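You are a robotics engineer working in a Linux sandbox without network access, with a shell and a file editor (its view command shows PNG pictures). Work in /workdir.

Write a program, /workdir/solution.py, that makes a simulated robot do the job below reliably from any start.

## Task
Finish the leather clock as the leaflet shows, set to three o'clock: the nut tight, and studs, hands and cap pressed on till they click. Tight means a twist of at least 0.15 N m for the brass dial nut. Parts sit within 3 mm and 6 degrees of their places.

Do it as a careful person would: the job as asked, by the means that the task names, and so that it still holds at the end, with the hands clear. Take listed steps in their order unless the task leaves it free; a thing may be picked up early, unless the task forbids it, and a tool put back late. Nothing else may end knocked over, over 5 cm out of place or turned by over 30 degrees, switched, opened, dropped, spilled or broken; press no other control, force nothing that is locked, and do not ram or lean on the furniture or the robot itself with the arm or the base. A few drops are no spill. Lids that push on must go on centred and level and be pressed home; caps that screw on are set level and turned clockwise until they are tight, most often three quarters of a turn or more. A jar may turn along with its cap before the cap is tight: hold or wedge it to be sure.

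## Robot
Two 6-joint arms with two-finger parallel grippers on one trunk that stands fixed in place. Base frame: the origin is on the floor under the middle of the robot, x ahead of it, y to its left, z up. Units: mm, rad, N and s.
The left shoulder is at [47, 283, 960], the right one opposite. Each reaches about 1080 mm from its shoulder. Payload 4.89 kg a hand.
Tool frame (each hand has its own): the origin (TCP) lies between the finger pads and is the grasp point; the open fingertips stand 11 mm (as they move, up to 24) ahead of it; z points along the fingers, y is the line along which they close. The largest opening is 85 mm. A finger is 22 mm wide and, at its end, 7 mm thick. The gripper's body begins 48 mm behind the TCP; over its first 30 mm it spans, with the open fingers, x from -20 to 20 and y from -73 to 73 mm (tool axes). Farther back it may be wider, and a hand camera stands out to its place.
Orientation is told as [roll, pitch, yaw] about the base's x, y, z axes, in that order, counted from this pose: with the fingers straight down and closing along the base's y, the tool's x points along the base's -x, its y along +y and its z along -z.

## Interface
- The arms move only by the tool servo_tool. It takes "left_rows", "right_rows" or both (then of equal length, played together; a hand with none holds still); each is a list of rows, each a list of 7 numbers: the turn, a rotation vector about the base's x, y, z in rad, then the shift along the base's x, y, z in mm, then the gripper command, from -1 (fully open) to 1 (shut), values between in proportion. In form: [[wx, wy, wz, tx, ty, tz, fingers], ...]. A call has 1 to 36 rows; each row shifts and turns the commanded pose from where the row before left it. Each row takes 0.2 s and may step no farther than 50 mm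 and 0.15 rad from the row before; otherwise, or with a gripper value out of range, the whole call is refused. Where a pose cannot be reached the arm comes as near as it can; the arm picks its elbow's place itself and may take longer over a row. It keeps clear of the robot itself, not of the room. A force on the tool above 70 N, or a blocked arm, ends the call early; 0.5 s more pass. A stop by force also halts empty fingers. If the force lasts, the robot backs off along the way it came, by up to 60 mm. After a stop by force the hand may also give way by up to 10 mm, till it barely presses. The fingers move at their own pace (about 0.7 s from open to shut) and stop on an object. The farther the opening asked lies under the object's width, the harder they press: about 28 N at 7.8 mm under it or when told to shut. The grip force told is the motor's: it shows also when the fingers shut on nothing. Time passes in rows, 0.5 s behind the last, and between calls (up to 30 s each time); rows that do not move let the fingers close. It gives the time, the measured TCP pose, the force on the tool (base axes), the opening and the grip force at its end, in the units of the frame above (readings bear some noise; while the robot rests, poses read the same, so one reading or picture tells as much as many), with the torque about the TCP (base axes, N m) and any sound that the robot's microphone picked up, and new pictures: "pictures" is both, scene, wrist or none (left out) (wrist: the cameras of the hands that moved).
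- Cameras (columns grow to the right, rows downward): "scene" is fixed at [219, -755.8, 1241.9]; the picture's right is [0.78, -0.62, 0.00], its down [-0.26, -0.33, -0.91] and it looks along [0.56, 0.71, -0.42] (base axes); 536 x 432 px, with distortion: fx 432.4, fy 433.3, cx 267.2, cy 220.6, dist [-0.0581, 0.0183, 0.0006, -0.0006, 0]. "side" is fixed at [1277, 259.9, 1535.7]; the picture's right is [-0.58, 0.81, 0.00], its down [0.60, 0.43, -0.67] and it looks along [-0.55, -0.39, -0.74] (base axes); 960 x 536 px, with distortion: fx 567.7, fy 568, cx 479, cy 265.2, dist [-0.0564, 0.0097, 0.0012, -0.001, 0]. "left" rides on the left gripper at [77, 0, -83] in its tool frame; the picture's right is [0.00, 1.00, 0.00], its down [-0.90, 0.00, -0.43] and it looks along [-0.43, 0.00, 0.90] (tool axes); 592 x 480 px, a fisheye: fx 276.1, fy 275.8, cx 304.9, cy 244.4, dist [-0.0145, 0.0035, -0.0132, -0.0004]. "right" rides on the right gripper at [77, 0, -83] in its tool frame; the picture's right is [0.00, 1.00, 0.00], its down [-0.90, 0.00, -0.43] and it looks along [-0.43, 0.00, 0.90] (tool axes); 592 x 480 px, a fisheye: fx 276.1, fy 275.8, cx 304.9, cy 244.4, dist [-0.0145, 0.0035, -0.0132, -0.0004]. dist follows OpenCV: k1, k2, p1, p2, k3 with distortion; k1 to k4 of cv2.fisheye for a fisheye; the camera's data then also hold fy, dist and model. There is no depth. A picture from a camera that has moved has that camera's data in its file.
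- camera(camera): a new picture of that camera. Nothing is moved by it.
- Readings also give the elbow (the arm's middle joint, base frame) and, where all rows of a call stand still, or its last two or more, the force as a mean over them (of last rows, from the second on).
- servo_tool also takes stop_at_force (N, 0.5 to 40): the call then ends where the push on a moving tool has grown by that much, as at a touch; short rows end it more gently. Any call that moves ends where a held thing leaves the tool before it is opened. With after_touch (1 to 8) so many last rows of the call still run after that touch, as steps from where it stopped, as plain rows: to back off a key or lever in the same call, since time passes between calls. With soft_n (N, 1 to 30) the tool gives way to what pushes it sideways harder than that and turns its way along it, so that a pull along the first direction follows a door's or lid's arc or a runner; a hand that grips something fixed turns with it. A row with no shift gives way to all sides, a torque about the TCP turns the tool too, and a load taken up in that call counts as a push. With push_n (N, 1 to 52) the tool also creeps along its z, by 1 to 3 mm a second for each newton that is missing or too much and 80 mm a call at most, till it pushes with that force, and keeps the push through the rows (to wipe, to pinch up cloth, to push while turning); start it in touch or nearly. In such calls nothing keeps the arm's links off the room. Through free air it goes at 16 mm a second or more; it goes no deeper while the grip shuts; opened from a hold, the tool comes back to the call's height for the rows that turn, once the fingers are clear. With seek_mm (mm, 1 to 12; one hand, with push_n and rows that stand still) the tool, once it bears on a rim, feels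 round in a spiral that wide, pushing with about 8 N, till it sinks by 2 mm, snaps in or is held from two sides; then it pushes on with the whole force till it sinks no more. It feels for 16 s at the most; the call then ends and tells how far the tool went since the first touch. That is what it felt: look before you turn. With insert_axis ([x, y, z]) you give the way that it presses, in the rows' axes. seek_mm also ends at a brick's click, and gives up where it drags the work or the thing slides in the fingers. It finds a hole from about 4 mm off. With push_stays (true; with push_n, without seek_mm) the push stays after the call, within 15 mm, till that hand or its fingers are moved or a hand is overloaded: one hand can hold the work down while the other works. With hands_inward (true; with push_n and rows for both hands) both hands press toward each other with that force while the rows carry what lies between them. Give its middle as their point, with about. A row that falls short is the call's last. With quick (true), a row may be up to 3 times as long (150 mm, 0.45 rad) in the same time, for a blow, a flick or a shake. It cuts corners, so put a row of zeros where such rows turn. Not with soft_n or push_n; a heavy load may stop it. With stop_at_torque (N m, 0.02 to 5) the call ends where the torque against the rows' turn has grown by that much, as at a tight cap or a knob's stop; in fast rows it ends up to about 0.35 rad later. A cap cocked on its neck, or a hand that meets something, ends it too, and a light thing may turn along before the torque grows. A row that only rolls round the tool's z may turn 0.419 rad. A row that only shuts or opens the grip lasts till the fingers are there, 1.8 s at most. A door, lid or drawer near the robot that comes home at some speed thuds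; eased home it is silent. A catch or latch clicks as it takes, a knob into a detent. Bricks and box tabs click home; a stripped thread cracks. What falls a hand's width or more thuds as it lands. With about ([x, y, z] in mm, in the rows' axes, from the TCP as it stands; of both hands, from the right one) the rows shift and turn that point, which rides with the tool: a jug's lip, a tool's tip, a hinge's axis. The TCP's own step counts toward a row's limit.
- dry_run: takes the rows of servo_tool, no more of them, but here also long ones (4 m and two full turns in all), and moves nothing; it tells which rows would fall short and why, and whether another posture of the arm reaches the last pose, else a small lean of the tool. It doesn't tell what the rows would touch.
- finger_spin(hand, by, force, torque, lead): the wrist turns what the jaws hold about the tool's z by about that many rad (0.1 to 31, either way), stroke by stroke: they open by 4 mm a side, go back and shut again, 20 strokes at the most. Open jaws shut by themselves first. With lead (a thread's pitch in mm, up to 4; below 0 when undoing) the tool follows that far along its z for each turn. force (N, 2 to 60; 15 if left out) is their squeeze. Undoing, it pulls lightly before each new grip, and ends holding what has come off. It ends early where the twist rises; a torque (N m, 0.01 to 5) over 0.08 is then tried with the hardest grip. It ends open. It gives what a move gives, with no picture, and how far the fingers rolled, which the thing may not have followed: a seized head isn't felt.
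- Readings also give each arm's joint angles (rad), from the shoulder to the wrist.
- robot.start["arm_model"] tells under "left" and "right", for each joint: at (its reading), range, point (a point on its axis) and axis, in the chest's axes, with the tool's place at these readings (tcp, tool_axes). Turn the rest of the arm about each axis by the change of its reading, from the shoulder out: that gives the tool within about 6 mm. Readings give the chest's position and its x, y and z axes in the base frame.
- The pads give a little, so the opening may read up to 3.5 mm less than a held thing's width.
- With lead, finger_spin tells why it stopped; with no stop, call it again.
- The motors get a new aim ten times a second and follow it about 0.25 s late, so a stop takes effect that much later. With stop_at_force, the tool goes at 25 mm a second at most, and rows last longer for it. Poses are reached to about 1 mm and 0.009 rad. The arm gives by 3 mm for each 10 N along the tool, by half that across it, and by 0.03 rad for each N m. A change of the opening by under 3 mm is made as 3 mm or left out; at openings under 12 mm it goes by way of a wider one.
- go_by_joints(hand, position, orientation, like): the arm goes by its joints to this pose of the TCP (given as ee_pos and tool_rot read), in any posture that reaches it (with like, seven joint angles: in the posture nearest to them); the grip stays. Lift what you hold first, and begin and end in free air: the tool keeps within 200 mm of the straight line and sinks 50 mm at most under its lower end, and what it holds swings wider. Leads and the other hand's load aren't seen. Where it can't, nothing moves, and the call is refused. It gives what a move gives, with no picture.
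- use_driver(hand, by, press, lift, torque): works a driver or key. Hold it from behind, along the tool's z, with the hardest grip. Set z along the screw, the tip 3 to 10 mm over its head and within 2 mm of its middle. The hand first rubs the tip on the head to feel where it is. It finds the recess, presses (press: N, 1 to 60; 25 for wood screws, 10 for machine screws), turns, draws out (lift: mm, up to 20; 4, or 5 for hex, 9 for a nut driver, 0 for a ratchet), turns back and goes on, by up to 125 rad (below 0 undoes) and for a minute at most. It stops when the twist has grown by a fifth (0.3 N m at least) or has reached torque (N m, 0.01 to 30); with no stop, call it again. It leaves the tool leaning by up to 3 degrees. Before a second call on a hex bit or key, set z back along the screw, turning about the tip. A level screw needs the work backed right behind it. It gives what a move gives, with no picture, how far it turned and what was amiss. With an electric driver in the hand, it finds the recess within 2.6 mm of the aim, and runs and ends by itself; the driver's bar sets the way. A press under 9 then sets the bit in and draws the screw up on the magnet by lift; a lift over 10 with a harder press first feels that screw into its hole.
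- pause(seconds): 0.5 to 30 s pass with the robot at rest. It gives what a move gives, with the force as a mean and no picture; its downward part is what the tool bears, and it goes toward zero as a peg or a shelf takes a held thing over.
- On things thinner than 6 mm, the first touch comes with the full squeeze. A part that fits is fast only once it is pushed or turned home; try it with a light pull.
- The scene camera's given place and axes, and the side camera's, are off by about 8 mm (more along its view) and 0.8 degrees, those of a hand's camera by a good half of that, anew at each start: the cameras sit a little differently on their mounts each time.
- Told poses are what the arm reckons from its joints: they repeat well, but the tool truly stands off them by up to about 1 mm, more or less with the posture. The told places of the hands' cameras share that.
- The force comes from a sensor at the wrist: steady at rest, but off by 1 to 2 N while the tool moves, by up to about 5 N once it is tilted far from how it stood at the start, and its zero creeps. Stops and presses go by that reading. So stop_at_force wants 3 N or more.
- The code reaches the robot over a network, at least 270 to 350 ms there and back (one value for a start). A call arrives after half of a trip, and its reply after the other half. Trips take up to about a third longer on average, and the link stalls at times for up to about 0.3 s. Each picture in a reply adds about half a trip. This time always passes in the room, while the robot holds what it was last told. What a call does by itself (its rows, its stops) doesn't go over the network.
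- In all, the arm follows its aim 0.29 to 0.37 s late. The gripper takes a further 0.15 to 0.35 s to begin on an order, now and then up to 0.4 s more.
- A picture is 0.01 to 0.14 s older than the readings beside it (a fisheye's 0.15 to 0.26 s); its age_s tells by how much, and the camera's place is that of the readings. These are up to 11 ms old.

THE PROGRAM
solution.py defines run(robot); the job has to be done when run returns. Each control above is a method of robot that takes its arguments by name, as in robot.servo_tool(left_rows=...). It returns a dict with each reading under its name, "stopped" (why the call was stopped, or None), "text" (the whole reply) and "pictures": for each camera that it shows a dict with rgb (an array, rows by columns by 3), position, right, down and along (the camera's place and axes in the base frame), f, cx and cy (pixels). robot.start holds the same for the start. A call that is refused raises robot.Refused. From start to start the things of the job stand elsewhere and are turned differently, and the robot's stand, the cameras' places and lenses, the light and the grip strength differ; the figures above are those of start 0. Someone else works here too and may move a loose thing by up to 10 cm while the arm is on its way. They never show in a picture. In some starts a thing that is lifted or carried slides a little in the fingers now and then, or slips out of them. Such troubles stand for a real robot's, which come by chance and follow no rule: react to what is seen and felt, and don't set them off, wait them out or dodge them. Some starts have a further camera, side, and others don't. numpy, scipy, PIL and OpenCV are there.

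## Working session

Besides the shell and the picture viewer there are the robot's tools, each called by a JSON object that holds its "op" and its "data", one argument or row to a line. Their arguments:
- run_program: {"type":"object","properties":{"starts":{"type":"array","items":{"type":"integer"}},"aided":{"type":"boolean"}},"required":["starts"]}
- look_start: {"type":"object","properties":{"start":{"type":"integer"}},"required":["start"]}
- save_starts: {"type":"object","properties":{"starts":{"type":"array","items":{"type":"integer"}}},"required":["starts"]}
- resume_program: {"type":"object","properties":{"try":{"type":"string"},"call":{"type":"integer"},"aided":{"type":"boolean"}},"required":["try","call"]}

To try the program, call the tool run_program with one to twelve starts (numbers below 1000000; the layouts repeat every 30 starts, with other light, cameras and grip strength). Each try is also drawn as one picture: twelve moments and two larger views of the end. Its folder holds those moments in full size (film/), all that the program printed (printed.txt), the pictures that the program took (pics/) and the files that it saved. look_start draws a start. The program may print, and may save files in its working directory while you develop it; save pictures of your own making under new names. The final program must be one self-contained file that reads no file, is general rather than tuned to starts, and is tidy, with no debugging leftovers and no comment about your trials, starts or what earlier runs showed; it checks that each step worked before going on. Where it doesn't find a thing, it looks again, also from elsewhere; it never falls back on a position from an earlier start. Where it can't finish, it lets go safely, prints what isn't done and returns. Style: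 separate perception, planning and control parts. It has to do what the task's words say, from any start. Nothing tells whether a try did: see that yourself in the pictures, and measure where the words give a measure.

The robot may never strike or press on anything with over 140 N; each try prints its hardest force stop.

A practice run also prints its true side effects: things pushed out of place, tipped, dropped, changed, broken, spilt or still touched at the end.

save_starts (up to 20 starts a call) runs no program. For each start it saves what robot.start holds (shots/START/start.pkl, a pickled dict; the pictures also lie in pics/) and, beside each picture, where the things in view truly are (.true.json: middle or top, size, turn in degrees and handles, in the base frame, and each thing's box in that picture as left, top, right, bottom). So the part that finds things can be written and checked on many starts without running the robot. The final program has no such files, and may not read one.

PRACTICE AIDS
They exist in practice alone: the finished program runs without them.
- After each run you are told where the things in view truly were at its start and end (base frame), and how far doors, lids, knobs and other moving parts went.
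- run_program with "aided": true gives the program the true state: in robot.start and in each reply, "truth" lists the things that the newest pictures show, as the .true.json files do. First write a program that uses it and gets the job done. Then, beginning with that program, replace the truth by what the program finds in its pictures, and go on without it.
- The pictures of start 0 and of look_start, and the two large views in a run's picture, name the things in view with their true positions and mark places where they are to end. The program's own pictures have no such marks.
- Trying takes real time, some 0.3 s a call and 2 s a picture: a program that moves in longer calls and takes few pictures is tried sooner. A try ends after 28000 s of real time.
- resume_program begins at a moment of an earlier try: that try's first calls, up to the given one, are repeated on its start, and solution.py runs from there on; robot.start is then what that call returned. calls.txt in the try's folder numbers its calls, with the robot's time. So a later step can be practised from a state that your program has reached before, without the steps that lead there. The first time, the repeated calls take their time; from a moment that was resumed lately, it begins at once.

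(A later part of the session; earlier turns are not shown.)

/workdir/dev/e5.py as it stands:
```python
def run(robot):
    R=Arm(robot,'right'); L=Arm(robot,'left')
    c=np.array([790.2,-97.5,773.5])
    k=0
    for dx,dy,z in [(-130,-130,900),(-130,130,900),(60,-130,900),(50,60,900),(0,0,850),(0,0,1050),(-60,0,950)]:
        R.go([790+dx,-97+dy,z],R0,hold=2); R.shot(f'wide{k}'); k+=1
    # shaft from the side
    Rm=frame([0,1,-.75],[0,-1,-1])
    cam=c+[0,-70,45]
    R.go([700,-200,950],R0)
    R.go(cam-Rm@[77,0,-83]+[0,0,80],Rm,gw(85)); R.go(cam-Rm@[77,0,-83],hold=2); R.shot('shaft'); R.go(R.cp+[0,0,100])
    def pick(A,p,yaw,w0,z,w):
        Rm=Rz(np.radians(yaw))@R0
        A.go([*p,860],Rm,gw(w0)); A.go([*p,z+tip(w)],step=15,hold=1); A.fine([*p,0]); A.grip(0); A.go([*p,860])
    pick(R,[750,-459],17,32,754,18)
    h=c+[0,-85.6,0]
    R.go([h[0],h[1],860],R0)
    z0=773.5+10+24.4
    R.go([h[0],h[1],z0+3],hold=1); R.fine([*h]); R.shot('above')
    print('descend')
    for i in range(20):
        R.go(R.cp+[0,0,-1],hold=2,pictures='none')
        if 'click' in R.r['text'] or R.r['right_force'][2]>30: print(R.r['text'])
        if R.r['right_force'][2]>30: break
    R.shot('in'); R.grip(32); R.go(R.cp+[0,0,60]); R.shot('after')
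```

{"op": "run_program", "data": {
  "starts": [121,122,127,128,130,132,138,116],
  "aided": true
}}

```text
start 121: the program ran to its end; ended at 2137 s after 764 calls; force stops 0; side effects: none; picture: runs/034_start121/film.png
truly, at the start (base frame, mm): leather clock dial middle [822.0, -131.0, 778.0], turned -92.0 degrees; leather rosette middle [667.0, 78.0, 748.0], turned 100.0 degrees; turquoise stud middle [859.0, 20.0, 753.0], turned 106.0 degrees; round silver stud middle [975.0, -221.0, 752.0], turned -102.0 degrees; round silver stud middle [694.0, -274.0, 752.0], turned 154.0 degrees; black pyramid stud middle [943.0, -352.0, 754.0], turned 92.0 degrees; round silver stud middle [813.0, 80.0, 752.0], turned 45.0 degrees; round silver stud middle [944.0, -465.0, 752.0], turned 17.0 degrees; black pyramid stud middle [938.0, 220.0, 754.0], turned 129.0 degrees; round silver stud middle [806.0, -406.0, 752.0], turned 80.0 degrees; round silver stud middle [959.0, 64.0, 752.0], turned 158.0 degrees; black pyramid stud middle [680.0, -350.0, 754.0], turned -24.0 degrees; round silver stud middle [775.0, 196.0, 752.0], turned -64.0 degrees; round silver stud middle [791.0, -331.0, 752.0], turned 163.0 degrees; brass dial nut middle [732.0, 62.0, 748.0], turned 29.0 degrees; short hour hand middle [634.0, -131.0, 748.0], turned -147.0 degrees
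truly, at the end (base frame, mm): leather clock dial middle [823.0, -131.0, 778.0], turned -92.0 degrees; leather rosette middle [812.0, -130.0, 777.0], turned 88.0 degrees; turquoise stud middle [898.0, -133.0, 776.0], turned 128.0 degrees; round silver stud middle [852.0, -206.0, 775.0], turned 141.0 degrees; round silver stud middle [736.0, -171.0, 775.0], turned 92.0 degrees; black pyramid stud middle [809.0, -216.0, 776.0], turned 91.0 degrees; round silver stud middle [885.0, -176.0, 775.0], turned 77.0 degrees; round silver stud middle [888.0, -90.0, 775.0], turned 29.0 degrees; black pyramid stud middle [815.0, -44.0, 776.0], turned 87.0 degrees; round silver stud middle [739.0, -85.0, 775.0], turned 108.0 degrees; round silver stud middle [771.0, -54.0, 775.0], turned 61.0 degrees; black pyramid stud middle [726.0, -127.0, 776.0], turned -1.0 degrees; round silver stud middle [857.0, -57.0, 775.0], turned 143.0 degrees; round silver stud middle [766.0, -203.0, 775.0], turned 91.0 degrees; brass dial nut middle [812.0, -130.0, 785.0], turned 15.0 degrees; short hour hand middle [811.0, -153.0, 795.0], turned -91.0 degrees
2131 The clock is finished and set to three o'clock.

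start 122: the program ran to its end; ended at 2208 s after 798 calls; force stops 0; side effects: none; picture: runs/034_start122/film.png
truly, at the start (base frame, mm): leather clock dial middle [814.0, -65.0, 778.0], turned -89.0 degrees; leather rosette middle [672.0, 227.0, 748.0], turned 94.0 degrees; turquoise stud middle [798.0, 131.0, 755.0], turned -125.0 degrees; round silver stud middle [949.0, 304.0, 752.0], turned -9.0 degrees; round silver stud middle [819.0, -216.0, 752.0], turned -67.0 degrees; black pyramid stud middle [936.0, -210.0, 754.0], turned -177.0 degrees; round silver stud middle [937.0, 137.0, 752.0], turned 77.0 degrees; round silver stud middle [758.0, -329.0, 752.0], turned 36.0 degrees; black pyramid stud middle [782.0, 192.0, 754.0], turned 89.0 degrees; round silver stud middle [658.0, -110.0, 752.0], turned 67.0 degrees; round silver stud middle [838.0, 77.0, 752.0], turned 26.0 degrees; black pyramid stud middle [865.0, -196.0, 753.0], turned 167.0 degrees; round silver stud middle [727.0, 328.0, 745.0], turned -160.0 degrees; round silver stud middle [692.0, -381.0, 752.0], turned -176.0 degrees; brass dial nut middle [644.0, 114.0, 748.0], turned 49.0 degrees; short hour hand middle [697.0, -317.0, 748.0], turned 164.0 degrees
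truly, at the end (base frame, mm): leather clock dial middle [810.0, -58.0, 778.0], turned -89.0 degrees; leather rosette middle [799.0, -59.0, 777.0], turned 90.0 degrees; turquoise stud middle [885.0, -57.0, 776.0], turned -132.0 degrees; round silver stud middle [841.0, 17.0, 775.0], turned 174.0 degrees; round silver stud middle [843.0, -132.0, 775.0], turned 171.0 degrees; black pyramid stud middle [713.0, -59.0, 776.0], turned -180.0 degrees; round silver stud middle [755.0, 16.0, 775.0], turned -171.0 degrees; round silver stud middle [724.0, -16.0, 775.0], turned 108.0 degrees; black pyramid stud middle [798.0, 28.0, 776.0], turned 89.0 degrees; round silver stud middle [757.0, -133.0, 775.0], turned -145.0 degrees; round silver stud middle [874.0, -100.0, 775.0], turned -167.0 degrees; black pyramid stud middle [800.0, -144.0, 776.0], turned 92.0 degrees; round silver stud middle [873.0, -14.0, 775.0], turned 53.0 degrees; round silver stud middle [725.0, -102.0, 775.0], turned 115.0 degrees; brass dial nut middle [799.0, -58.0, 785.0], turned 3.0 degrees; short hour hand middle [800.0, -81.0, 795.0], turned -87.0 degrees
2202 The clock is finished and set to three o'clock.

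start 127: the program ran to its end; ended at 2454 s after 852 calls; force stops 0; side effects: none; picture: runs/034_start127/film.png
truly, at the start (base frame, mm): leather clock dial middle [806.0, 66.0, 778.0], turned -91.0 degrees; leather rosette middle [651.0, 231.0, 748.0], turned -13.0 degrees; turquoise stud middle [846.0, 384.0, 753.0], turned -127.0 degrees; round silver stud middle [833.0, -82.0, 752.0], turned 133.0 degrees; round silver stud middle [924.0, -138.0, 752.0], turned 141.0 degrees; black pyramid stud middle [954.0, -97.0, 754.0], turned -108.0 degrees; round silver stud middle [893.0, 417.0, 752.0], turned 143.0 degrees; round silver stud middle [669.0, -275.0, 752.0], turned 128.0 degrees; black pyramid stud middle [776.0, 253.0, 754.0], turned -26.0 degrees; round silver stud middle [963.0, 33.0, 752.0], turned -180.0 degrees; round silver stud middle [964.0, 411.0, 752.0], turned -177.0 degrees; black pyramid stud middle [925.0, -301.0, 754.0], turned -89.0 degrees; round silver stud middle [792.0, 346.0, 754.0], turned 151.0 degrees; round silver stud middle [780.0, -287.0, 752.0], turned -134.0 degrees; brass dial nut middle [706.0, 416.0, 748.0], turned -147.0 degrees; short hour hand middle [610.0, 65.0, 739.0], turned 112.0 degrees
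truly, at the end (base frame, mm): leather clock dial middle [750.0, 103.0, 778.0], turned -89.0 degrees; leather rosette middle [739.0, 102.0, 777.0], turned -30.0 degrees; turquoise stud middle [825.0, 104.0, 776.0], turned -130.0 degrees; round silver stud middle [783.0, 29.0, 775.0], turned -154.0 degrees; round silver stud middle [665.0, 59.0, 775.0], turned -69.0 degrees; black pyramid stud middle [653.0, 102.0, 776.0], turned 180.0 degrees; round silver stud middle [695.0, 177.0, 775.0], turned -111.0 degrees; round silver stud middle [664.0, 145.0, 775.0], turned -140.0 degrees; black pyramid stud middle [740.0, 17.0, 776.0], turned -90.0 degrees; round silver stud middle [697.0, 28.0, 775.0], turned -64.0 degrees; round silver stud middle [781.0, 178.0, 775.0], turned -128.0 degrees; black pyramid stud middle [738.0, 189.0, 776.0], turned 1.0 degrees; round silver stud middle [814.0, 61.0, 775.0], turned -143.0 degrees; round silver stud middle [813.0, 147.0, 775.0], turned -99.0 degrees; brass dial nut middle [739.0, 103.0, 785.0], turned -168.0 degrees; short hour hand middle [739.0, 80.0, 795.0], turned -90.0 degrees
2448 The clock is finished and set to three o'clock.

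start 128: the program ran to its end; ended at 2176 s after 780 calls; force stops 0; side effects: none; picture: runs/034_start128/film.png
truly, at the start (base frame, mm): leather clock dial middle [796.0, -43.0, 778.0], turned -87.0 degrees; leather rosette middle [648.0, 188.0, 748.0], turned -1.0 degrees; turquoise stud middle [731.0, 236.0, 755.0], turned 25.0 degrees; round silver stud middle [638.0, -75.0, 752.0], turned -25.0 degrees; round silver stud middle [719.0, -322.0, 752.0], turned -32.0 degrees; black pyramid stud middle [685.0, -277.0, 754.0], turned 91.0 degrees; round silver stud middle [935.0, 190.0, 752.0], turned 7.0 degrees; round silver stud middle [857.0, -359.0, 752.0], turned -35.0 degrees; black pyramid stud middle [634.0, 111.0, 754.0], turned 139.0 degrees; round silver stud middle [769.0, -322.0, 752.0], turned 61.0 degrees; round silver stud middle [855.0, -188.0, 752.0], turned -111.0 degrees; black pyramid stud middle [709.0, -386.0, 754.0], turned -39.0 degrees; round silver stud middle [814.0, 316.0, 752.0], turned -138.0 degrees; round silver stud middle [863.0, -409.0, 752.0], turned 47.0 degrees; brass dial nut middle [929.0, 295.0, 748.0], turned -122.0 degrees; short hour hand middle [772.0, -414.0, 748.0], turned -74.0 degrees
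truly, at the end (base frame, mm): leather clock dial middle [797.0, -42.0, 778.0], turned -87.0 degrees; leather rosette middle [785.0, -42.0, 777.0], turned -28.0 degrees; turquoise stud middle [872.0, -39.0, 776.0], turned -83.0 degrees; round silver stud middle [862.0, -82.0, 775.0], turned 124.0 degrees; round silver stud middle [714.0, -89.0, 775.0], turned 93.0 degrees; black pyramid stud middle [700.0, -47.0, 776.0], turned 93.0 degrees; round silver stud middle [740.0, 30.0, 775.0], turned -160.0 degrees; round silver stud middle [710.0, -3.0, 775.0], turned -97.0 degrees; black pyramid stud middle [790.0, -129.0, 776.0], turned 94.0 degrees; round silver stud middle [746.0, -119.0, 775.0], turned 95.0 degrees; round silver stud middle [832.0, -115.0, 775.0], turned -46.0 degrees; black pyramid stud middle [782.0, 43.0, 776.0], turned 3.0 degrees; round silver stud middle [825.0, 34.0, 775.0], turned 118.0 degrees; round silver stud middle [858.0, 4.0, 775.0], turned -179.0 degrees; brass dial nut middle [786.0, -43.0, 785.0], turned -166.0 degrees; short hour hand middle [787.0, -65.0, 795.0], turned -88.0 degrees
1084 round stud at 7 o'clock: the round stud has slipped out; trying again
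1651 nut: the fingers did not close on it as they should; trying again
2170 The clock is finished and set to three o'clock.

start 130: the program ran to its end; ended at 2477 s after 897 calls; force stops 0; side effects: none; picture: runs/034_start130/film.png
truly, at the start (base frame, mm): leather clock dial middle [811.0, 31.0, 778.0], turned -86.0 degrees; leather rosette middle [882.0, 389.0, 748.0], turned 79.0 degrees; turquoise stud middle [768.0, 278.0, 755.0], turned -141.0 degrees; round silver stud middle [774.0, 381.0, 752.0], turned -52.0 degrees; round silver stud middle [692.0, -186.0, 752.0], turned 70.0 degrees; black pyramid stud middle [967.0, -317.0, 754.0], turned -73.0 degrees; round silver stud middle [760.0, 171.0, 752.0], turned -66.0 degrees; round silver stud middle [812.0, -224.0, 752.0], turned 46.0 degrees; black pyramid stud middle [822.0, 153.0, 754.0], turned 3.0 degrees; round silver stud middle [834.0, -118.0, 752.0], turned -79.0 degrees; round silver stud middle [697.0, 294.0, 752.0], turned 76.0 degrees; black pyramid stud middle [776.0, -261.0, 754.0], turned -170.0 degrees; round silver stud middle [678.0, 210.0, 752.0], turned 62.0 degrees; round silver stud middle [815.0, -162.0, 752.0], turned -77.0 degrees; brass dial nut middle [940.0, 216.0, 748.0], turned 178.0 degrees; short hour hand middle [780.0, -335.0, 748.0], turned -104.0 degrees
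truly, at the end (base frame, mm): leather clock dial middle [811.0, 31.0, 778.0], turned -86.0 degrees; leather rosette middle [800.0, 30.0, 777.0], turned 65.0 degrees; turquoise stud middle [886.0, 37.0, 776.0], turned -122.0 degrees; round silver stud middle [872.0, 79.0, 775.0], turned 158.0 degrees; round silver stud middle [729.0, -18.0, 775.0], turned 130.0 degrees; black pyramid stud middle [794.0, 116.0, 776.0], turned -84.0 degrees; round silver stud middle [878.0, -7.0, 775.0], turned 136.0 degrees; round silver stud middle [723.0, 67.0, 775.0], turned -75.0 degrees; black pyramid stud middle [807.0, -56.0, 776.0], turned -86.0 degrees; round silver stud middle [849.0, -41.0, 775.0], turned -148.0 degrees; round silver stud middle [838.0, 108.0, 775.0], turned 157.0 degrees; black pyramid stud middle [715.0, 24.0, 776.0], turned -176.0 degrees; round silver stud middle [752.0, 101.0, 775.0], turned -167.0 degrees; round silver stud middle [763.0, -47.0, 775.0], turned -165.0 degrees; brass dial nut middle [800.0, 30.0, 785.0], turned 176.0 degrees; short hour hand middle [802.0, 8.0, 795.0], turned -86.0 degrees
207 turquoise stud at 12 o'clock: the turquoise stud is no longer where it was; trying again
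2471 The clock is finished and set to three o'clock.

start 132: the program ran to its end; ended at 2159 s after 810 calls; force stops 0; side effects: none; picture: runs/034_start132/film.png
truly, at the start (base frame, mm): leather clock dial middle [853.0, -123.0, 778.0], turned 89.0 degrees; leather rosette middle [713.0, 219.0, 748.0], turned -20.0 degrees; turquoise stud middle [958.0, 20.0, 755.0], turned -18.0 degrees; round silver stud middle [775.0, 87.0, 752.0], turned 112.0 degrees; round silver stud middle [796.0, -407.0, 752.0], turned -97.0 degrees; black pyramid stud middle [669.0, -290.0, 754.0], turned -161.0 degrees; round silver stud middle [681.0, 164.0, 752.0], turned 83.0 degrees; round silver stud middle [865.0, -452.0, 752.0], turned 59.0 degrees; black pyramid stud middle [828.0, 155.0, 752.0], turned 15.0 degrees; round silver stud middle [671.0, -429.0, 752.0], turned -173.0 degrees; round silver stud middle [813.0, 225.0, 752.0], turned 171.0 degrees; black pyramid stud middle [909.0, -444.0, 754.0], turned -116.0 degrees; round silver stud middle [964.0, 229.0, 752.0], turned 79.0 degrees; round silver stud middle [724.0, -338.0, 752.0], turned 105.0 degrees; brass dial nut middle [786.0, 43.0, 748.0], turned 18.0 degrees; short hour hand middle [643.0, -84.0, 748.0], turned 99.0 degrees
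truly, at the end (base frame, mm): leather clock dial middle [852.0, -122.0, 778.0], turned 89.0 degrees; leather rosette middle [863.0, -122.0, 777.0], turned -60.0 degrees; turquoise stud middle [777.0, -121.0, 776.0], turned -54.0 degrees; round silver stud middle [789.0, -78.0, 775.0], turned 172.0 degrees; round silver stud middle [937.0, -166.0, 775.0], turned -179.0 degrees; black pyramid stud middle [864.0, -36.0, 776.0], turned -179.0 degrees; round silver stud middle [821.0, -47.0, 775.0], turned 170.0 degrees; round silver stud middle [906.0, -197.0, 775.0], turned 125.0 degrees; black pyramid stud middle [949.0, -123.0, 776.0], turned -180.0 degrees; round silver stud middle [820.0, -196.0, 775.0], turned 112.0 degrees; round silver stud middle [907.0, -48.0, 775.0], turned -174.0 degrees; black pyramid stud middle [863.0, -208.0, 776.0], turned -91.0 degrees; round silver stud middle [938.0, -80.0, 775.0], turned -174.0 degrees; round silver stud middle [789.0, -164.0, 775.0], turned 38.0 degrees; brass dial nut middle [863.0, -122.0, 785.0], turned -18.0 degrees; short hour hand middle [863.0, -99.0, 795.0], turned 90.0 degrees
524 round stud at 1 o'clock: the fingers did not close on it as they should; trying again
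2153 The clock is finished and set to three o'clock.

start 138: the program ran to its end; ended at 2373 s after 810 calls; force stops 0; side effects: none; picture: runs/034_start138/film.png
truly, at the start (base frame, mm): leather clock dial middle [791.0, -29.0, 778.0], turned -91.0 degrees; leather rosette middle [932.0, 309.0, 748.0], turned 63.0 degrees; turquoise stud middle [669.0, 232.0, 755.0], turned -160.0 degrees; round silver stud middle [940.0, -33.0, 752.0], turned -142.0 degrees; round silver stud middle [936.0, -382.0, 752.0], turned 86.0 degrees; black pyramid stud middle [627.0, -220.0, 754.0], turned -176.0 degrees; round silver stud middle [759.0, 336.0, 752.0], turned -113.0 degrees; round silver stud middle [811.0, -174.0, 752.0], turned -144.0 degrees; black pyramid stud middle [922.0, 106.0, 754.0], turned -95.0 degrees; round silver stud middle [940.0, -180.0, 752.0], turned -127.0 degrees; round silver stud middle [676.0, 316.0, 752.0], turned 132.0 degrees; black pyramid stud middle [716.0, -192.0, 754.0], turned -166.0 degrees; round silver stud middle [921.0, 201.0, 752.0], turned -179.0 degrees; round silver stud middle [878.0, -173.0, 752.0], turned 154.0 degrees; brass dial nut middle [755.0, 262.0, 748.0], turned -137.0 degrees; short hour hand middle [627.0, -289.0, 748.0], turned 132.0 degrees
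truly, at the end (base frame, mm): leather clock dial middle [792.0, -28.0, 778.0], turned -91.0 degrees; leather rosette middle [781.0, -28.0, 777.0], turned 59.0 degrees; turquoise stud middle [867.0, -29.0, 776.0], turned 178.0 degrees; round silver stud middle [855.0, -72.0, 775.0], turned 180.0 degrees; round silver stud middle [856.0, 14.0, 775.0], turned -158.0 degrees; black pyramid stud middle [782.0, 58.0, 776.0], turned 179.0 degrees; round silver stud middle [825.0, 46.0, 775.0], turned -138.0 degrees; round silver stud middle [737.0, -102.0, 775.0], turned 151.0 degrees; black pyramid stud middle [780.0, -114.0, 776.0], turned -92.0 degrees; round silver stud middle [706.0, -70.0, 775.0], turned 142.0 degrees; round silver stud middle [739.0, 47.0, 775.0], turned 118.0 degrees; black pyramid stud middle [695.0, -27.0, 776.0], turned 180.0 degrees; round silver stud middle [707.0, 16.0, 775.0], turned 102.0 degrees; round silver stud middle [823.0, -103.0, 775.0], turned -78.0 degrees; brass dial nut middle [781.0, -28.0, 785.0], turned -179.0 degrees; short hour hand middle [781.0, -51.0, 795.0], turned -90.0 degrees
2367 The clock is finished and set to three o'clock.

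start 116: the program ran to its end; ended at 2641 s after 944 calls; force stops 0; side effects: none; picture: runs/034_start116/film.png
truly, at the start (base frame, mm): leather clock dial middle [798.0, 21.0, 778.0], turned -91.0 degrees; leather rosette middle [701.0, 366.0, 748.0], turned 101.0 degrees; turquoise stud middle [765.0, 322.0, 755.0], turned -174.0 degrees; round silver stud middle [784.0, 243.0, 752.0], turned -1.0 degrees; round silver stud middle [717.0, -140.0, 752.0], turned -21.0 degrees; black pyramid stud middle [789.0, -151.0, 752.0], turned 108.0 degrees; round silver stud middle [790.0, 166.0, 752.0], turned 43.0 degrees; black pyramid stud middle [643.0, 42.0, 754.0], turned 158.0 degrees; round silver stud middle [871.0, -302.0, 752.0], turned -119.0 degrees; round silver stud middle [698.0, 178.0, 752.0], turned -39.0 degrees; black pyramid stud middle [592.0, -83.0, 744.0], turned -154.0 degrees; round silver stud middle [712.0, 216.0, 752.0], turned 62.0 degrees; round silver stud middle [948.0, 30.0, 752.0], turned -44.0 degrees; brass dial nut middle [645.0, 184.0, 748.0], turned 149.0 degrees; short hour hand middle [929.0, -275.0, 749.0], turned -28.0 degrees; long minute hand middle [667.0, -244.0, 748.0], turned 92.0 degrees
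truly, at the end (base frame, mm): leather clock dial middle [806.0, 11.0, 778.0], turned -91.0 degrees; leather rosette middle [795.0, 12.0, 777.0], turned 58.0 degrees; turquoise stud middle [881.0, 9.0, 776.0], turned 102.0 degrees; round silver stud middle [754.0, 87.0, 775.0], turned -156.0 degrees; round silver stud middle [750.0, -62.0, 775.0], turned 106.0 degrees; black pyramid stud middle [793.0, -75.0, 776.0], turned 179.0 degrees; round silver stud middle [869.0, -33.0, 775.0], turned 180.0 degrees; round silver stud middle [870.0, 53.0, 775.0], turned -44.0 degrees; black pyramid stud middle [709.0, 13.0, 776.0], turned 88.0 degrees; round silver stud middle [840.0, 85.0, 775.0], turned -88.0 degrees; round silver stud middle [720.0, -30.0, 775.0], turned -162.0 degrees; black pyramid stud middle [797.0, 97.0, 776.0], turned -92.0 degrees; round silver stud middle [721.0, 56.0, 775.0], turned -108.0 degrees; round silver stud middle [836.0, -64.0, 775.0], turned -142.0 degrees; brass dial nut middle [795.0, 11.0, 785.0], turned 128.0 degrees; short hour hand middle [795.0, -11.0, 795.0], turned -91.0 degrees
1576 round stud at 10 o'clock: the fingers did not close on it as they should; trying again
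2636 The clock is finished and set to three o'clock.
```

```bash
cd /workdir; ls; ls runs | tail -12; grep -c "heard snap" runs/034*/log.txt; cat dev/build.sh; cat dev/ends.py; wc -l src/*
```

```text
__pycache__
dev
pics
runs
shots
solution.py
src
src_bak_023
src_bak_027
src_bak_028
src_pre_tidy
start0
v
032_start124
032_start131
032_start139
033_start139
034_start116
034_start121
034_start122
034_start127
034_start128
034_start130
034_start132
034_start138
runs/034_start116/log.txt:15
runs/034_start121/log.txt:15
runs/034_start122/log.txt:15
runs/034_start127/log.txt:15
runs/034_start128/log.txt:15
runs/034_start130/log.txt:15
runs/034_start132/log.txt:15
runs/034_start138/log.txt:15
cd /workdir; cat src/a_geom.py src/b_view.py src/c[1-4]_*.py src/d_hand.py src/e_look.py src/f_task.py > solution.py
[ "$1" = final ] || cat dev/trace.py >> solution.py
python -m pyflakes solution.py 2>/dev/null; python -m py_compile solution.py; wc -l solution.py
"""Top-down rectified end view of the dial from the last hand picture that shows it; usage: ends.py RUN_PREFIX"""
import sys, glob, json, re, numpy as np, cv2
from PIL import Image
tiles=[]
for d in sorted(sum((glob.glob(f'/workdir/runs/{p}*') for p in sys.argv[1:]),[])):
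    js=sorted(f for f in glob.glob(d+'/pics/*.json') if not f.endswith('.true.json') and ('left' in f or 'right' in f))
    js.sort(key=lambda f:int(f.split('/')[-1].split('_')[0]))
    if not js: continue
    f=js[-1]; im=np.array(Image.open(f[:-5]+'.png').convert('RGB'))
    t=cv2.resize(im[110:390,140:470],None,fx=1.2,fy=1.2,interpolation=cv2.INTER_CUBIC)
    cv2.putText(t,d.split('/')[-1],(3,14),0,0.5,(255,255,255),1)
    tiles.append(t)
while len(tiles)%4: tiles.append(np.zeros_like(tiles[0]))
Image.fromarray(np.vstack([np.hstack(tiles[i:i+4]) for i in range(0,len(tiles),4)])).save('/workdir/v/a.png')
   143 src/a_geom.py
   167 src/b_view.py
   176 src/c1_bench.py
   447 src/c2_parts.py
   163 src/c3_dial.py
   549 src/c4_plan.py
   184 src/d_hand.py
   217 src/e_look.py
   387 src/f_task.py
  2433 total
```

```bash
cd /workdir; python dev/ends.py 034; cat /tmp/e4.py /tmp/e5.py
```

```text
import pickle,glob,re
D=pickle.load(open('/workdir/runs/032_start139/views.pkl','rb'))
print([(n,D[n]['width']) for n in (208,216,217,218,219,225,226)])
for f in sorted(glob.glob('/workdir/runs/0[23]*/log.txt')):
    if f<'/workdir/runs/023': continue
    s=open(f).read()
    out=[]
    for name in ('hour hand','minute hand','cap'):
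        m=re.search(r'SEAT %s(.*?)(SEAT|END)'%name,s,re.S)
        if m: out.append(name[:3]+' '+' '.join(('S' if 'snap' in l else 'LEFT' if 'held thing' in l else 'fd' if 'find_dial' in l else l.split()[3]+':'+l.split()[-1]) for l in m[1].split('\n') if re.search('pushed|snap|held thing',l)))
    print(f.split('/')[3],' | '.join(out))
import pickle,glob,re
for f in sorted(glob.glob('/workdir/runs/0[23]*/log.txt')):
    if f<'/workdir/runs/027': continue
    s=open(f).read(); D=pickle.load(open(f.replace('log.txt','views.pkl'),'rb')); out=[]
    for name in ('hour hand','minute hand'):
        m=re.search(r'SEAT %s(.*?)(SEAT|END)'%name,s,re.S)
        if not m: continue
        t=re.findall(r'turn error \S+ v(\d+)',m[1])
        if not t: continue
        n=int(t[-1]); k=len(re.findall('pushed 2',m[1]))
        out.append('%s %s %s'%(name[:3],[D[i]['width'] for i in range(n,min(n+k,len(D)))],'BAD' if k>1 else ''))
    print(f.split('/')[3],' | '.join(out))
```

View /workdir/v/a.png

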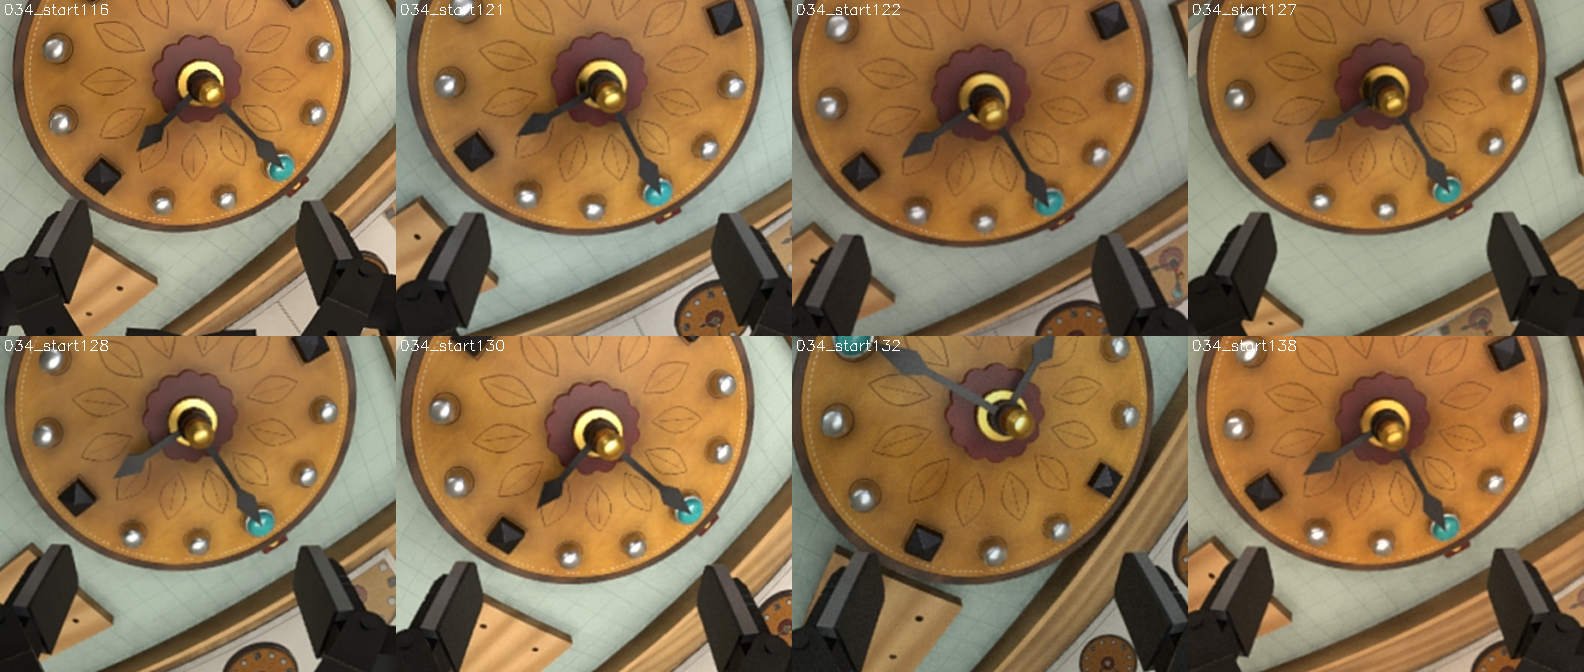

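```bash
cd /workdir; python /tmp/e4.py | tail -18; python /tmp/e5.py | tail -9; grep -h "turn error" runs/034*/log.txt | head -60
```

```text
031_start89 min 6:None S 22:-0.51
032_start113 hou S 22:-0.03 | min S 22:-0.61 | cap S 22:1.55 26:1.73
032_start114 hou S 22:-0.84 | min S 22:-1.06 | cap S 22:-0.87
032_start115 hou S 22:-0.35 | min S 22:0.16 | cap S 22:1.50 26:1.31
032_start119 hou S 22:-0.15 | min S 22:-0.85 | cap S 22:0.95 26:1.18
032_start120 hou S 22:0.12 | min S 22:-0.04 | cap S 22:1.44 26:1.64
032_start124 hou S 22:-0.51 | min S 22:-0.75 | cap S 22:-0.56
032_start131 hou S 22:0.18 | min S 22:-0.36 | cap S 22:0.30
032_start139 hou S 22:-0.12 | min 22:0.76 S 26:-0.49 | cap S 22:1.03 26:1.34
033_start139 
034_start116 hou S 22:0.12 | min S 22:-0.23 | cap S 22:0.50
034_start121 hou S 22:0.24 | min S 22:0.26 | cap S 22:1.70
034_start122 hou S 22:-0.28 | min S 22:-0.08 | cap S 22:0.36
034_start127 hou S 22:-0.34 | min S 22:-0.73 | cap S 22:-0.20
034_start128 hou S 22:-0.26 | min S 22:-0.19 | cap S 22:-0.06
034_start130 hou S 22:-0.26 | min S 22:-0.73 | cap S 22:-0.47
034_start132 hou S 22:0.32 | min S 22:-0.17 | cap S 22:0.57
034_start138 hou S 22:-0.50 | min S 22:-0.90 | cap S 22:-0.32
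033_start139 
034_start116 hou [10.0]  | min [6.0] 
034_start121 hou [8.4]  | min [6.4] 
034_start122 hou [10.1]  | min [7.6] 
034_start127 hou [9.9]  | min [6.4] 
034_start128 hou [9.2]  | min [8.1] 
034_start130 hou [9.6]  | min [6.3] 
034_start132 hou [10.0]  | min [6.4] 
034_start138 hou [9.5]  | min [6.5] 
 2052 c767   turn error 10.47 v188
 2077 c779   turn error 0.11 v191
 2417 c847   turn error -2.50 v209
 2439 c859   turn error 1.00 v212
 2511 c889   turn error -3.50 v220
 2537 c901   turn error 0.00 v223
 2629 c939   turn error 0.50 v232
 2636 c943   turn error 0.00 v234
 1608 c607   turn error -0.38 v159
 1934 c675   turn error 0.50 v174
 2031 c718   turn error 0.50 v182
 2125 c759   turn error 0.00 v191
 2132 c763   turn error 0.50 v193
 1670 c641   turn error -0.47 v171
 2020 c721   turn error 1.50 v189
 2102 c752   turn error -0.50 v197
 2196 c793   turn error 2.00 v206
 2203 c797   turn error -1.00 v208
 1823 c669   turn error -0.62 v168
 2171 c735   turn error 4.00 v183
 2198 c747   turn error -0.50 v186
 2326 c795   turn error -2.00 v198
 2351 c807   turn error 0.00 v201
 2441 c847   turn error 0.00 v210
 2448 c851   turn error 0.00 v212
 1600 c606   turn error -0.55 v161
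 1995 c705   turn error 1.00 v188
 2069 c735   turn error 0.50 v196
 2164 c775   turn error 0.00 v205
 2170 c779   turn error 0.00 v207
 1944 c737   turn error 3.50 v197
 1968 c749   turn error 0.55 v200
 2293 c815   turn error -0.50 v215
 2379 c853   turn error -0.50 v223
 2465 c892   turn error 0.50 v232
 2471 c896   turn error -0.50 v234
 1562 c603   turn error 0.89 v160
 1922 c699   turn error 0.50 v175
 2036 c756   turn error 2.50 v183
 2061 c768   turn error -0.50 v186
 2148 c805   turn error 0.50 v195
 2154 c809   turn error -0.50 v197
 1804 c654   turn error -0.37 v168
 2146 c719   turn error -1.00 v183
 2272 c770   turn error -0.50 v195
 2360 c805   turn error 0.00 v204
 2367 c809   turn error -1.00 v206
```

```bash
cd /workdir; cat src/f_task.py
```

```text
# ================================================= Task: assembling ===================================================

class Clockmaker:
    """Puts the clock together, part by part."""
    ROUNDS, SETBACKS, SEARCHES, NUT_TORQUE = 45, 16, 6, 0.22

    def __init__(self, robot):
        self.arms = Arms(robot)
        self.lookout = Lookout(self.arms)
        self.to_do = list(SEATS)
        self.at_seat, self.lost_near, self.earlier_clicks = False, None, 0

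    @property
    def scene(self):
        return self.lookout.scene

    def home(self, seat):
        return self.scene.dial.pose @ seat.pose

    def work(self):
        self.lookout.get_to_know()
        while self.to_do:
            self.install(self.to_do[0])
            self.to_do.pop(0)
        for seat in SEATS:
            if seat.shape.blade and abs(self.lookout.pointing(seat)) > np.radians(6):
                self.to_do.append(seat)
                raise Stuck(f"the {seat.name} has been turned since it was set")

    def install(self, seat):
        """Gets a part into its seat and fast, whatever happens on the way."""
        self.at_seat, troubled, setbacks, searches = False, False, 0, 0
        for attempt in range(self.ROUNDS):
            try:
                if troubled:
                    self.recover(seat)
                    troubled = False
                if not self.at_seat:
                    searches += self.make_sure_of(seat.shape, searches)
                    self.advance(seat, min(0.6 * setbacks + 0.3 * max(attempt - 4, 0), 2.5))
                if self.at_seat and self.fasten(seat):
                    self.scene.dial.fitted.append((seat.shape, seat.pose))
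                    return
                if self.at_seat:
                    self.at_seat, self.lost_near = False, self.home(seat).p
            except (Mishap, ValueError) as mishap:
                print(f"{seat.name}: {mishap}; trying again")
                troubled, setbacks = True, setbacks + 1
            if setbacks > self.SETBACKS or searches > self.SEARCHES:
                break
        raise Stuck(f"the {seat.name} could not be put on")

    def recover(self, seat):
        """Empties the hands, makes sure of the dial and finds out whether the part has got into its seat."""
        for hand in self.arms.hands.values():
            if hand.load and hand.width > 4:
                self.put_away(hand)
            elif hand.load:
                self.lost_near, hand.load = hand.pose.p, None
        self.lookout.find_dial()
        if self.at_seat and self.sits_in(seat):
            self.lost_near = None
        else:
            self.at_seat = False

    def sits_in(self, seat):
        """Feels whether a part is in a seat; one that is only perched on the shaft is taken off again."""
        height = self.push_on(seat, 6)
        if height is not None and height < (seat.slack + 1.7 if seat.shape.pin else seat.entry - 2.3):
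            return True
        if height is not None and not seat.shape.pin:
            self.take_off(seat, height)
        elif height is not None or self.lost_near is None:
            self.lost_near = self.home(seat).p
        return False

    def make_sure_of(self, shape, thoroughness):
        """Looks for a part gone astray, and everywhere if none of its kind is at hand; says if it came to that."""
        if self.lost_near is not None:
            self.lookout.search_near(shape, self.lost_near)
            self.lost_near = None
        if any(part.shape is shape for part in self.scene.loose):
            return False
        self.lookout.search(shape, thoroughness)
        return True

    def choose(self, seat, chance):
        """The part of the right kind that is surest and nearest; first of all, one that has fallen on the dial."""
        hand, bench = self.arms.hands[self.arms.active], self.scene.bench

        def bother(part):
            way = np.linalg.norm(part.middle - hand.pose.p) + 3 * bench.beyond_mat(part.middle)
            doubt = 300 * ramp(part.fill, 0.6, 0.2) + 200 * part.failed_grips
            return way + doubt - 500 * self.scene.dial.carries(part) + 300 * chance * self.lookout.rng.random()

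        return min((part for part in self.scene.loose if part.shape is seat.shape), default=None, key=bother)

    def advance(self, seat, chance):
        """Makes the next carry toward a seat."""
        part, lookout, self.earlier_clicks = self.choose(seat, chance), self.lookout, self.arms.clicks
        if part is None:
            return
        if part.empty_grips > 2:
            lookout.disbelieve(part)
            return
        move = Planner(self.scene, part, seat, chance).next_move()
        side = move.side if move else "left" if part.middle[1] > 0 else "right"
        for _ in range(2):
            views = lookout.inspect(side, part)
            if views is None:
                lookout.disbelieve(part)
                self.lost_near = part.middle if part.sure else None
                return
            if stands_at(part, self.home(seat)):
                self.scene.loose.remove(part)
                self.at_seat = True
                return
            move = Planner(self.scene, part, seat, chance, side).next_move()
            if move is None:
                raise Mishap("no hand can get at it")
            if move.side == side:
                break
            side = move.side
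        hand = self.arms.hands[move.side]
        if move.pull is not None:
            self.drag(hand, part, move)
            return
        self.take(hand, part, move, views)
        if move.rest:
            self.set_down(hand, move.rest)
        else:
            self.insert(hand, seat)

    def hover(self, hand, move):
        tool = move.taken @ move.grip
        hand.opening = move.opening
        self.arms.travel(hand.side, tool.shifted(-HOVER * tool.R[:, 2]))

    def take(self, hand, part, move, views):
        self.hover(hand, move)
        taken = move.taken.shifted(self.lookout.last_look(hand, part, views))
        tool = taken @ move.grip
        near = tool.shifted(-20 * tool.R[:, 2])
        if hand.follow([near], 5, 1, stop_at_force=8):
            hand.settle(near, 0.6, 1)
            hand.follow([tool], 3, 1, stop_at_force=5)
        if np.linalg.norm(hand.pose.p - tool.p) > 2.5:
            part.failed_grips += 1
            hand.follow([tool.shifted(-HOVER * tool.R[:, 2])], 10)
            raise Mishap("the fingers met something")
        hand.grip(0)
        if not self.grips_well(hand.width, part, move):
            part.failed_grips += 1
            part.empty_grips += hand.width < 5
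            hand.grip(move.opening)
            hand.rise(HOVER, 10)
            raise Mishap("the fingers did not close on it as they should")
        held = hand.pose.inverse() @ taken
        held.R = move.grip.R.T
        held.p[1] = move.grip.inverse().p[1]
        hand.load = Part(part.shape, held)
        self.scene.loose.remove(part)

    def grips_well(self, width, part, move):
        """Whether the opening fits the part; for a carry aside it only must not have caught something else too."""
        excess = width - move.width
        if move.rest:
            return width > 5 and (excess < 0.9 or not self.scene.beside_clutter(part))
        return -2.5 < excess < (0.9 if part.shape.pin or part.shape is CAP else 2.5)

    def drag(self, hand, part, move):
        self.hover(hand, move)
        hand.look()
        tool = move.taken @ move.grip
        hand.follow([tool.shifted(4 * UP)], 4, 1, stop_at_force=6)
        hand.follow([tool.shifted(-3.5 * UP)], 0.8, 1, stop_at_force=3)
        hand.follow([Pose(hand.pose.p + move.pull - 2 * UP, tool.R)], 2, 2, stop_at_force=15)
        hand.rise(20, 4)
        part.pose = part.pose.shifted(move.pull / 2)

    def set_down(self, hand, rest):
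        tool, shape = rest @ hand.load.pose.inverse(), hand.load.shape
        self.arms.travel(hand.side, tool.shifted(10 * UP))
        hand.follow([tool.shifted(-0.8 * UP)], 1.8, 1, stop_at_force=4)
        hand.let_go()
        if shape.blade:
            hand.follow([hand.pose.shifted(-30 * tool.R[:, 2])], 5)
        hand.rise(25, 8)
        fall = rest.apply(shape.points)[:, 2].min() - self.scene.bench.level
        self.scene.loose.append(Part(shape, rest.shifted(-fall * UP), trust=0.15))

    def put_away(self, hand):
        """Lays what the hand holds on a free spot."""
        planner = Planner(self.scene, Part(hand.load.shape, hand.pose @ hand.load.pose), None)
        grips = single_grip(hand.load.pose.inverse(), hand.width)
        move = planner.put_aside(hand.side, grips, np.zeros(1), planner.PLAY)
        if np.isinf(move.cost):
            raise Stuck("there is no room to put a part down")
        self.set_down(hand, move.rest)

    def insert(self, hand, seat):
        """Carries the held part over its seat, lowers it in and lets go."""
        shape, dial, grip = seat.shape, self.scene.dial, hand.load.pose.inverse()
        start = 2.5 + (seat.entry if shape.pin else SHAFT_HEIGHT - seat.pose.p[2])
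        self.at_seat = True
        for _ in range(4):
            planned = plan_seating(self.scene, seat, hand.side, hand.pose, grip)
            if planned is None:
                raise Mishap("the hand can't bring it there as it holds it")
            on_dial, gap = planned
            tool = Pose(self.home(seat).p, dial.pose.R @ on_dial) @ grip
            self.arms.travel(hand.side, tool.shifted(start * UP - 32 * tool.R[:, 2]))
            view = self.lookout.check_dial(hand)
            if view:
                break
        else:
            raise Mishap("the dial can't be made out from above the seat")
        place = self.home(seat).p
        home = Pose(find_hole(view, place) if shape.pin else place, dial.pose.R @ on_dial) @ grip
        self.feel_in(hand, home, seat, start, gap)
        if shape is not NUT:
            hand.let_go(3)
            hand.rise(start + 10, 8)

    def feel_in(self, hand, home, seat, start, gap):
        """Lowers a part till it is well in; where it bears on something, lifts it and tries beside."""
        guess, height = Guess(0.8, 1.0 if seat.shape.pin else 0.7), start
        push_fit = not seat.shape.pin and seat.shape is not NUT
        for _ in range(20):
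            aside = guess.likeliest()
            above = home.shifted(aside + height * UP)
            if hand.follow([above], 5, 1, stop_at_force=10):
                hand.settle(above)
            elif hand.pose.p[2] > above.p[2] + 2:
                hand.rise(20, 8)
                raise Mishap("something is in its way")
            hand.follow([home.shifted(aside + gap * UP)], 1.2 if seat.shape.pin else 2, 2, stop_at_force=4)
            if push_fit and gap + 1 < hand.pose.p[2] - home.p[2] < seat.entry - 1.5:
                hand.follow([home.shifted(aside + (gap - 3) * UP)], 1.2, 1, stop_at_force=9)
                hand.follow([hand.pose])
            reached = hand.pose.p - home.p
            if reached[2] < max(seat.entry - 2.3, gap + 0.9):
                break
            guess.rule_out(reached)
            height = min(reached[2] + 2.5, start + 4)
            hand.rise(2.5)
        else:
            hand.rise(start + 10, 8)
            raise Mishap("it would not go in")

    def fasten(self, seat):
        """Makes a seated part fast; says whether it was found there."""
        return self.tighten(seat) if seat.shape is NUT else self.press(seat)

    def over_dial(self, side, on_dial, opening):
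        """Brings a hand over a pose that is given on the dial, and gives that pose as the hand then sees it."""
        hand, dial = self.arms.hands[side], self.scene.dial
        hand.opening = opening
        tool = dial.pose @ on_dial
        self.arms.travel(side, tool.shifted(max(35, dial.centre[2] + SHAFT_HEIGHT + 36 - tool.p[2]) * UP))
        return dial.pose @ on_dial if self.lookout.check_dial(hand) else None

    def push_on(self, seat, force):
        """Pushes on a seated part with the fingertips; gives how far above home it stays, or None if it is missed."""
        for _ in range(3):
            planned = plan_press(self.scene, seat, self.arms.active)
            if planned is None:
                raise Mishap("no hand can press it")
            hand, tool = self.arms.hands[planned[0]], self.over_dial(*planned, seat.press_opening)
            if tool:
                break
        else:
            raise Mishap("the dial can't be made out from above the seat")
        hand.relax()
        if hand.follow([tool.shifted(8 * UP)], 4, 1, stop_at_force=min(force, 8)):
            hand.settle(tool.shifted(8 * UP), 0.6, 1)
        width = hand.width
        hand.follow([tool.shifted(-(3 + force / 1.2) * UP)], 1.3, 1, stop_at_force=force)
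        height = hand.pose.p[2] - tool.p[2]
        if not -1 < hand.width - width < 3:
            hand.let_go()
        hand.rise(15, 6)
        return height if height > -4 else None

    def press(self, seat):
        """Presses a part down till it clicks; says whether it was there to be pressed."""
        for force in (6, 10, 16, 22) if seat.shape is ROSETTE else (22, 26, 32, 40):
            if (seat.shape.blade or seat.shape is ROSETTE) and self.arms.clicks == self.earlier_clicks:
                self.align(seat)
            height = self.push_on(seat, force)
            clicked = self.arms.clicks > self.earlier_clicks
            if seat.shape.pin and (height is None or not clicked and not self.lookout.shows_in(seat)):
                return False
            if height is None:
                raise Mishap("the fingertips missed it")
            firm_enough = force > 22 or seat.shape is ROSETTE
            if clicked and height < 3 or firm_enough and height < 2.2:
                return True
            if height > seat.entry - 2.3:
                break
        if not seat.shape.pin:
            self.take_off(seat, height)
        raise Mishap("it did not go home")

    def take_off(self, seat, height):
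        turned = self.lookout.pointing(seat) if seat.shape.blade else 0
        hand = self.grip_on_shaft(seat, height, turned, 0)
        if hand.width < seat.shape.radius:
            hand.let_go()
        else:
            hand.load = Part(seat.shape, hand.pose.inverse() @ self.home(seat) @ Pose(height * UP, about(2, turned)))
        hand.rise(SHAFT_HEIGHT, 3)
        if hand.load:
            self.put_away(hand)

    def grip_on_shaft(self, seat, height, turned, by):
        """Shuts the fingers from above on a part on the shaft, ready to turn it by some angle; gives the hand."""
        hand = self.arms.hands[self.arms.active]
        on_dial = plan_turning(self.scene.dial, seat, hand.side, height, turned, by)
        tool = self.over_dial(hand.side, on_dial, 2 * seat.shape.radius + 9)
        if not tool or not hand.follow([tool], 3, 1, stop_at_force=6):
            raise Mishap("the fingers could not get round it")
        hand.grip(0)
        return hand

    def tighten(self, seat):
        """Turns the nut down till it is tight, then feels whether it is all the way down; says if it was there."""
        hand, tight = self.arms.hands[self.arms.active], False
        for _ in range(4):
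            if not hand.load:
                height = self.push_on(seat, 6)
                if height is None or tight and height < 2.2:
                    return height is not None
                hand = self.grip_on_shaft(seat, height, 0, 0)
            if tight:
                hand.spin(by=-2, force=45, lead=-NUT_PITCH)
            for _ in range(4):
                hand.spin(by=12, force=30, torque=self.NUT_TORQUE, lead=NUT_PITCH)
                tight = "torque" in (hand.stopped or "")
                if tight:
                    break
            hand.rise(45, 10)
            self.lookout.find_dial()
        raise Mishap("it did not get tight")

    def align(self, seat):
        """Checks how a part on the shaft is turned while it is still loose, and turns it where it is off."""
        for tolerance in np.radians([1.8, 2.3, 3, 4]):
            error = self.lookout.pointing(seat)
            if abs(error) < tolerance:
                return
            hand = self.grip_on_shaft(seat, seat.slack / 2, error, -error)
            if hand.width > seat.shape.radius:
                turns = about(2, -error * np.linspace(0.1, 1, 10))
                hand.follow([Pose(hand.pose.p, R) for R in turns @ hand.pose.R], rest=1)
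            hand.let_go()
            hand.rise(40, 10)

    def leave(self):
        """Empties the hands and takes them away from the bench."""
        for side, hand in self.arms.hands.items():
            try:
                if hand.load and hand.width > 4:
                    self.put_away(hand)
            except (Mishap, Stuck):
                if hand.width > 4:
                    hand.follow([hand.pose.shifted(-150 * UP)], 4, stop_at_force=4)
                hand.let_go()
            hand.load = None
            try:
                self.arms.park(side)
            except Mishap:
                hand.rise(60, 10)


def run(robot):
    maker = Clockmaker(robot)
    try:
        maker.work()
    except Exception as trouble:
        print(f"Giving up: {trouble}. Not done: {', '.join(seat.name for seat in maker.to_do)}.")
    else:
        print("The clock is finished and set to three o'clock.")
    finally:
        maker.leave()
```

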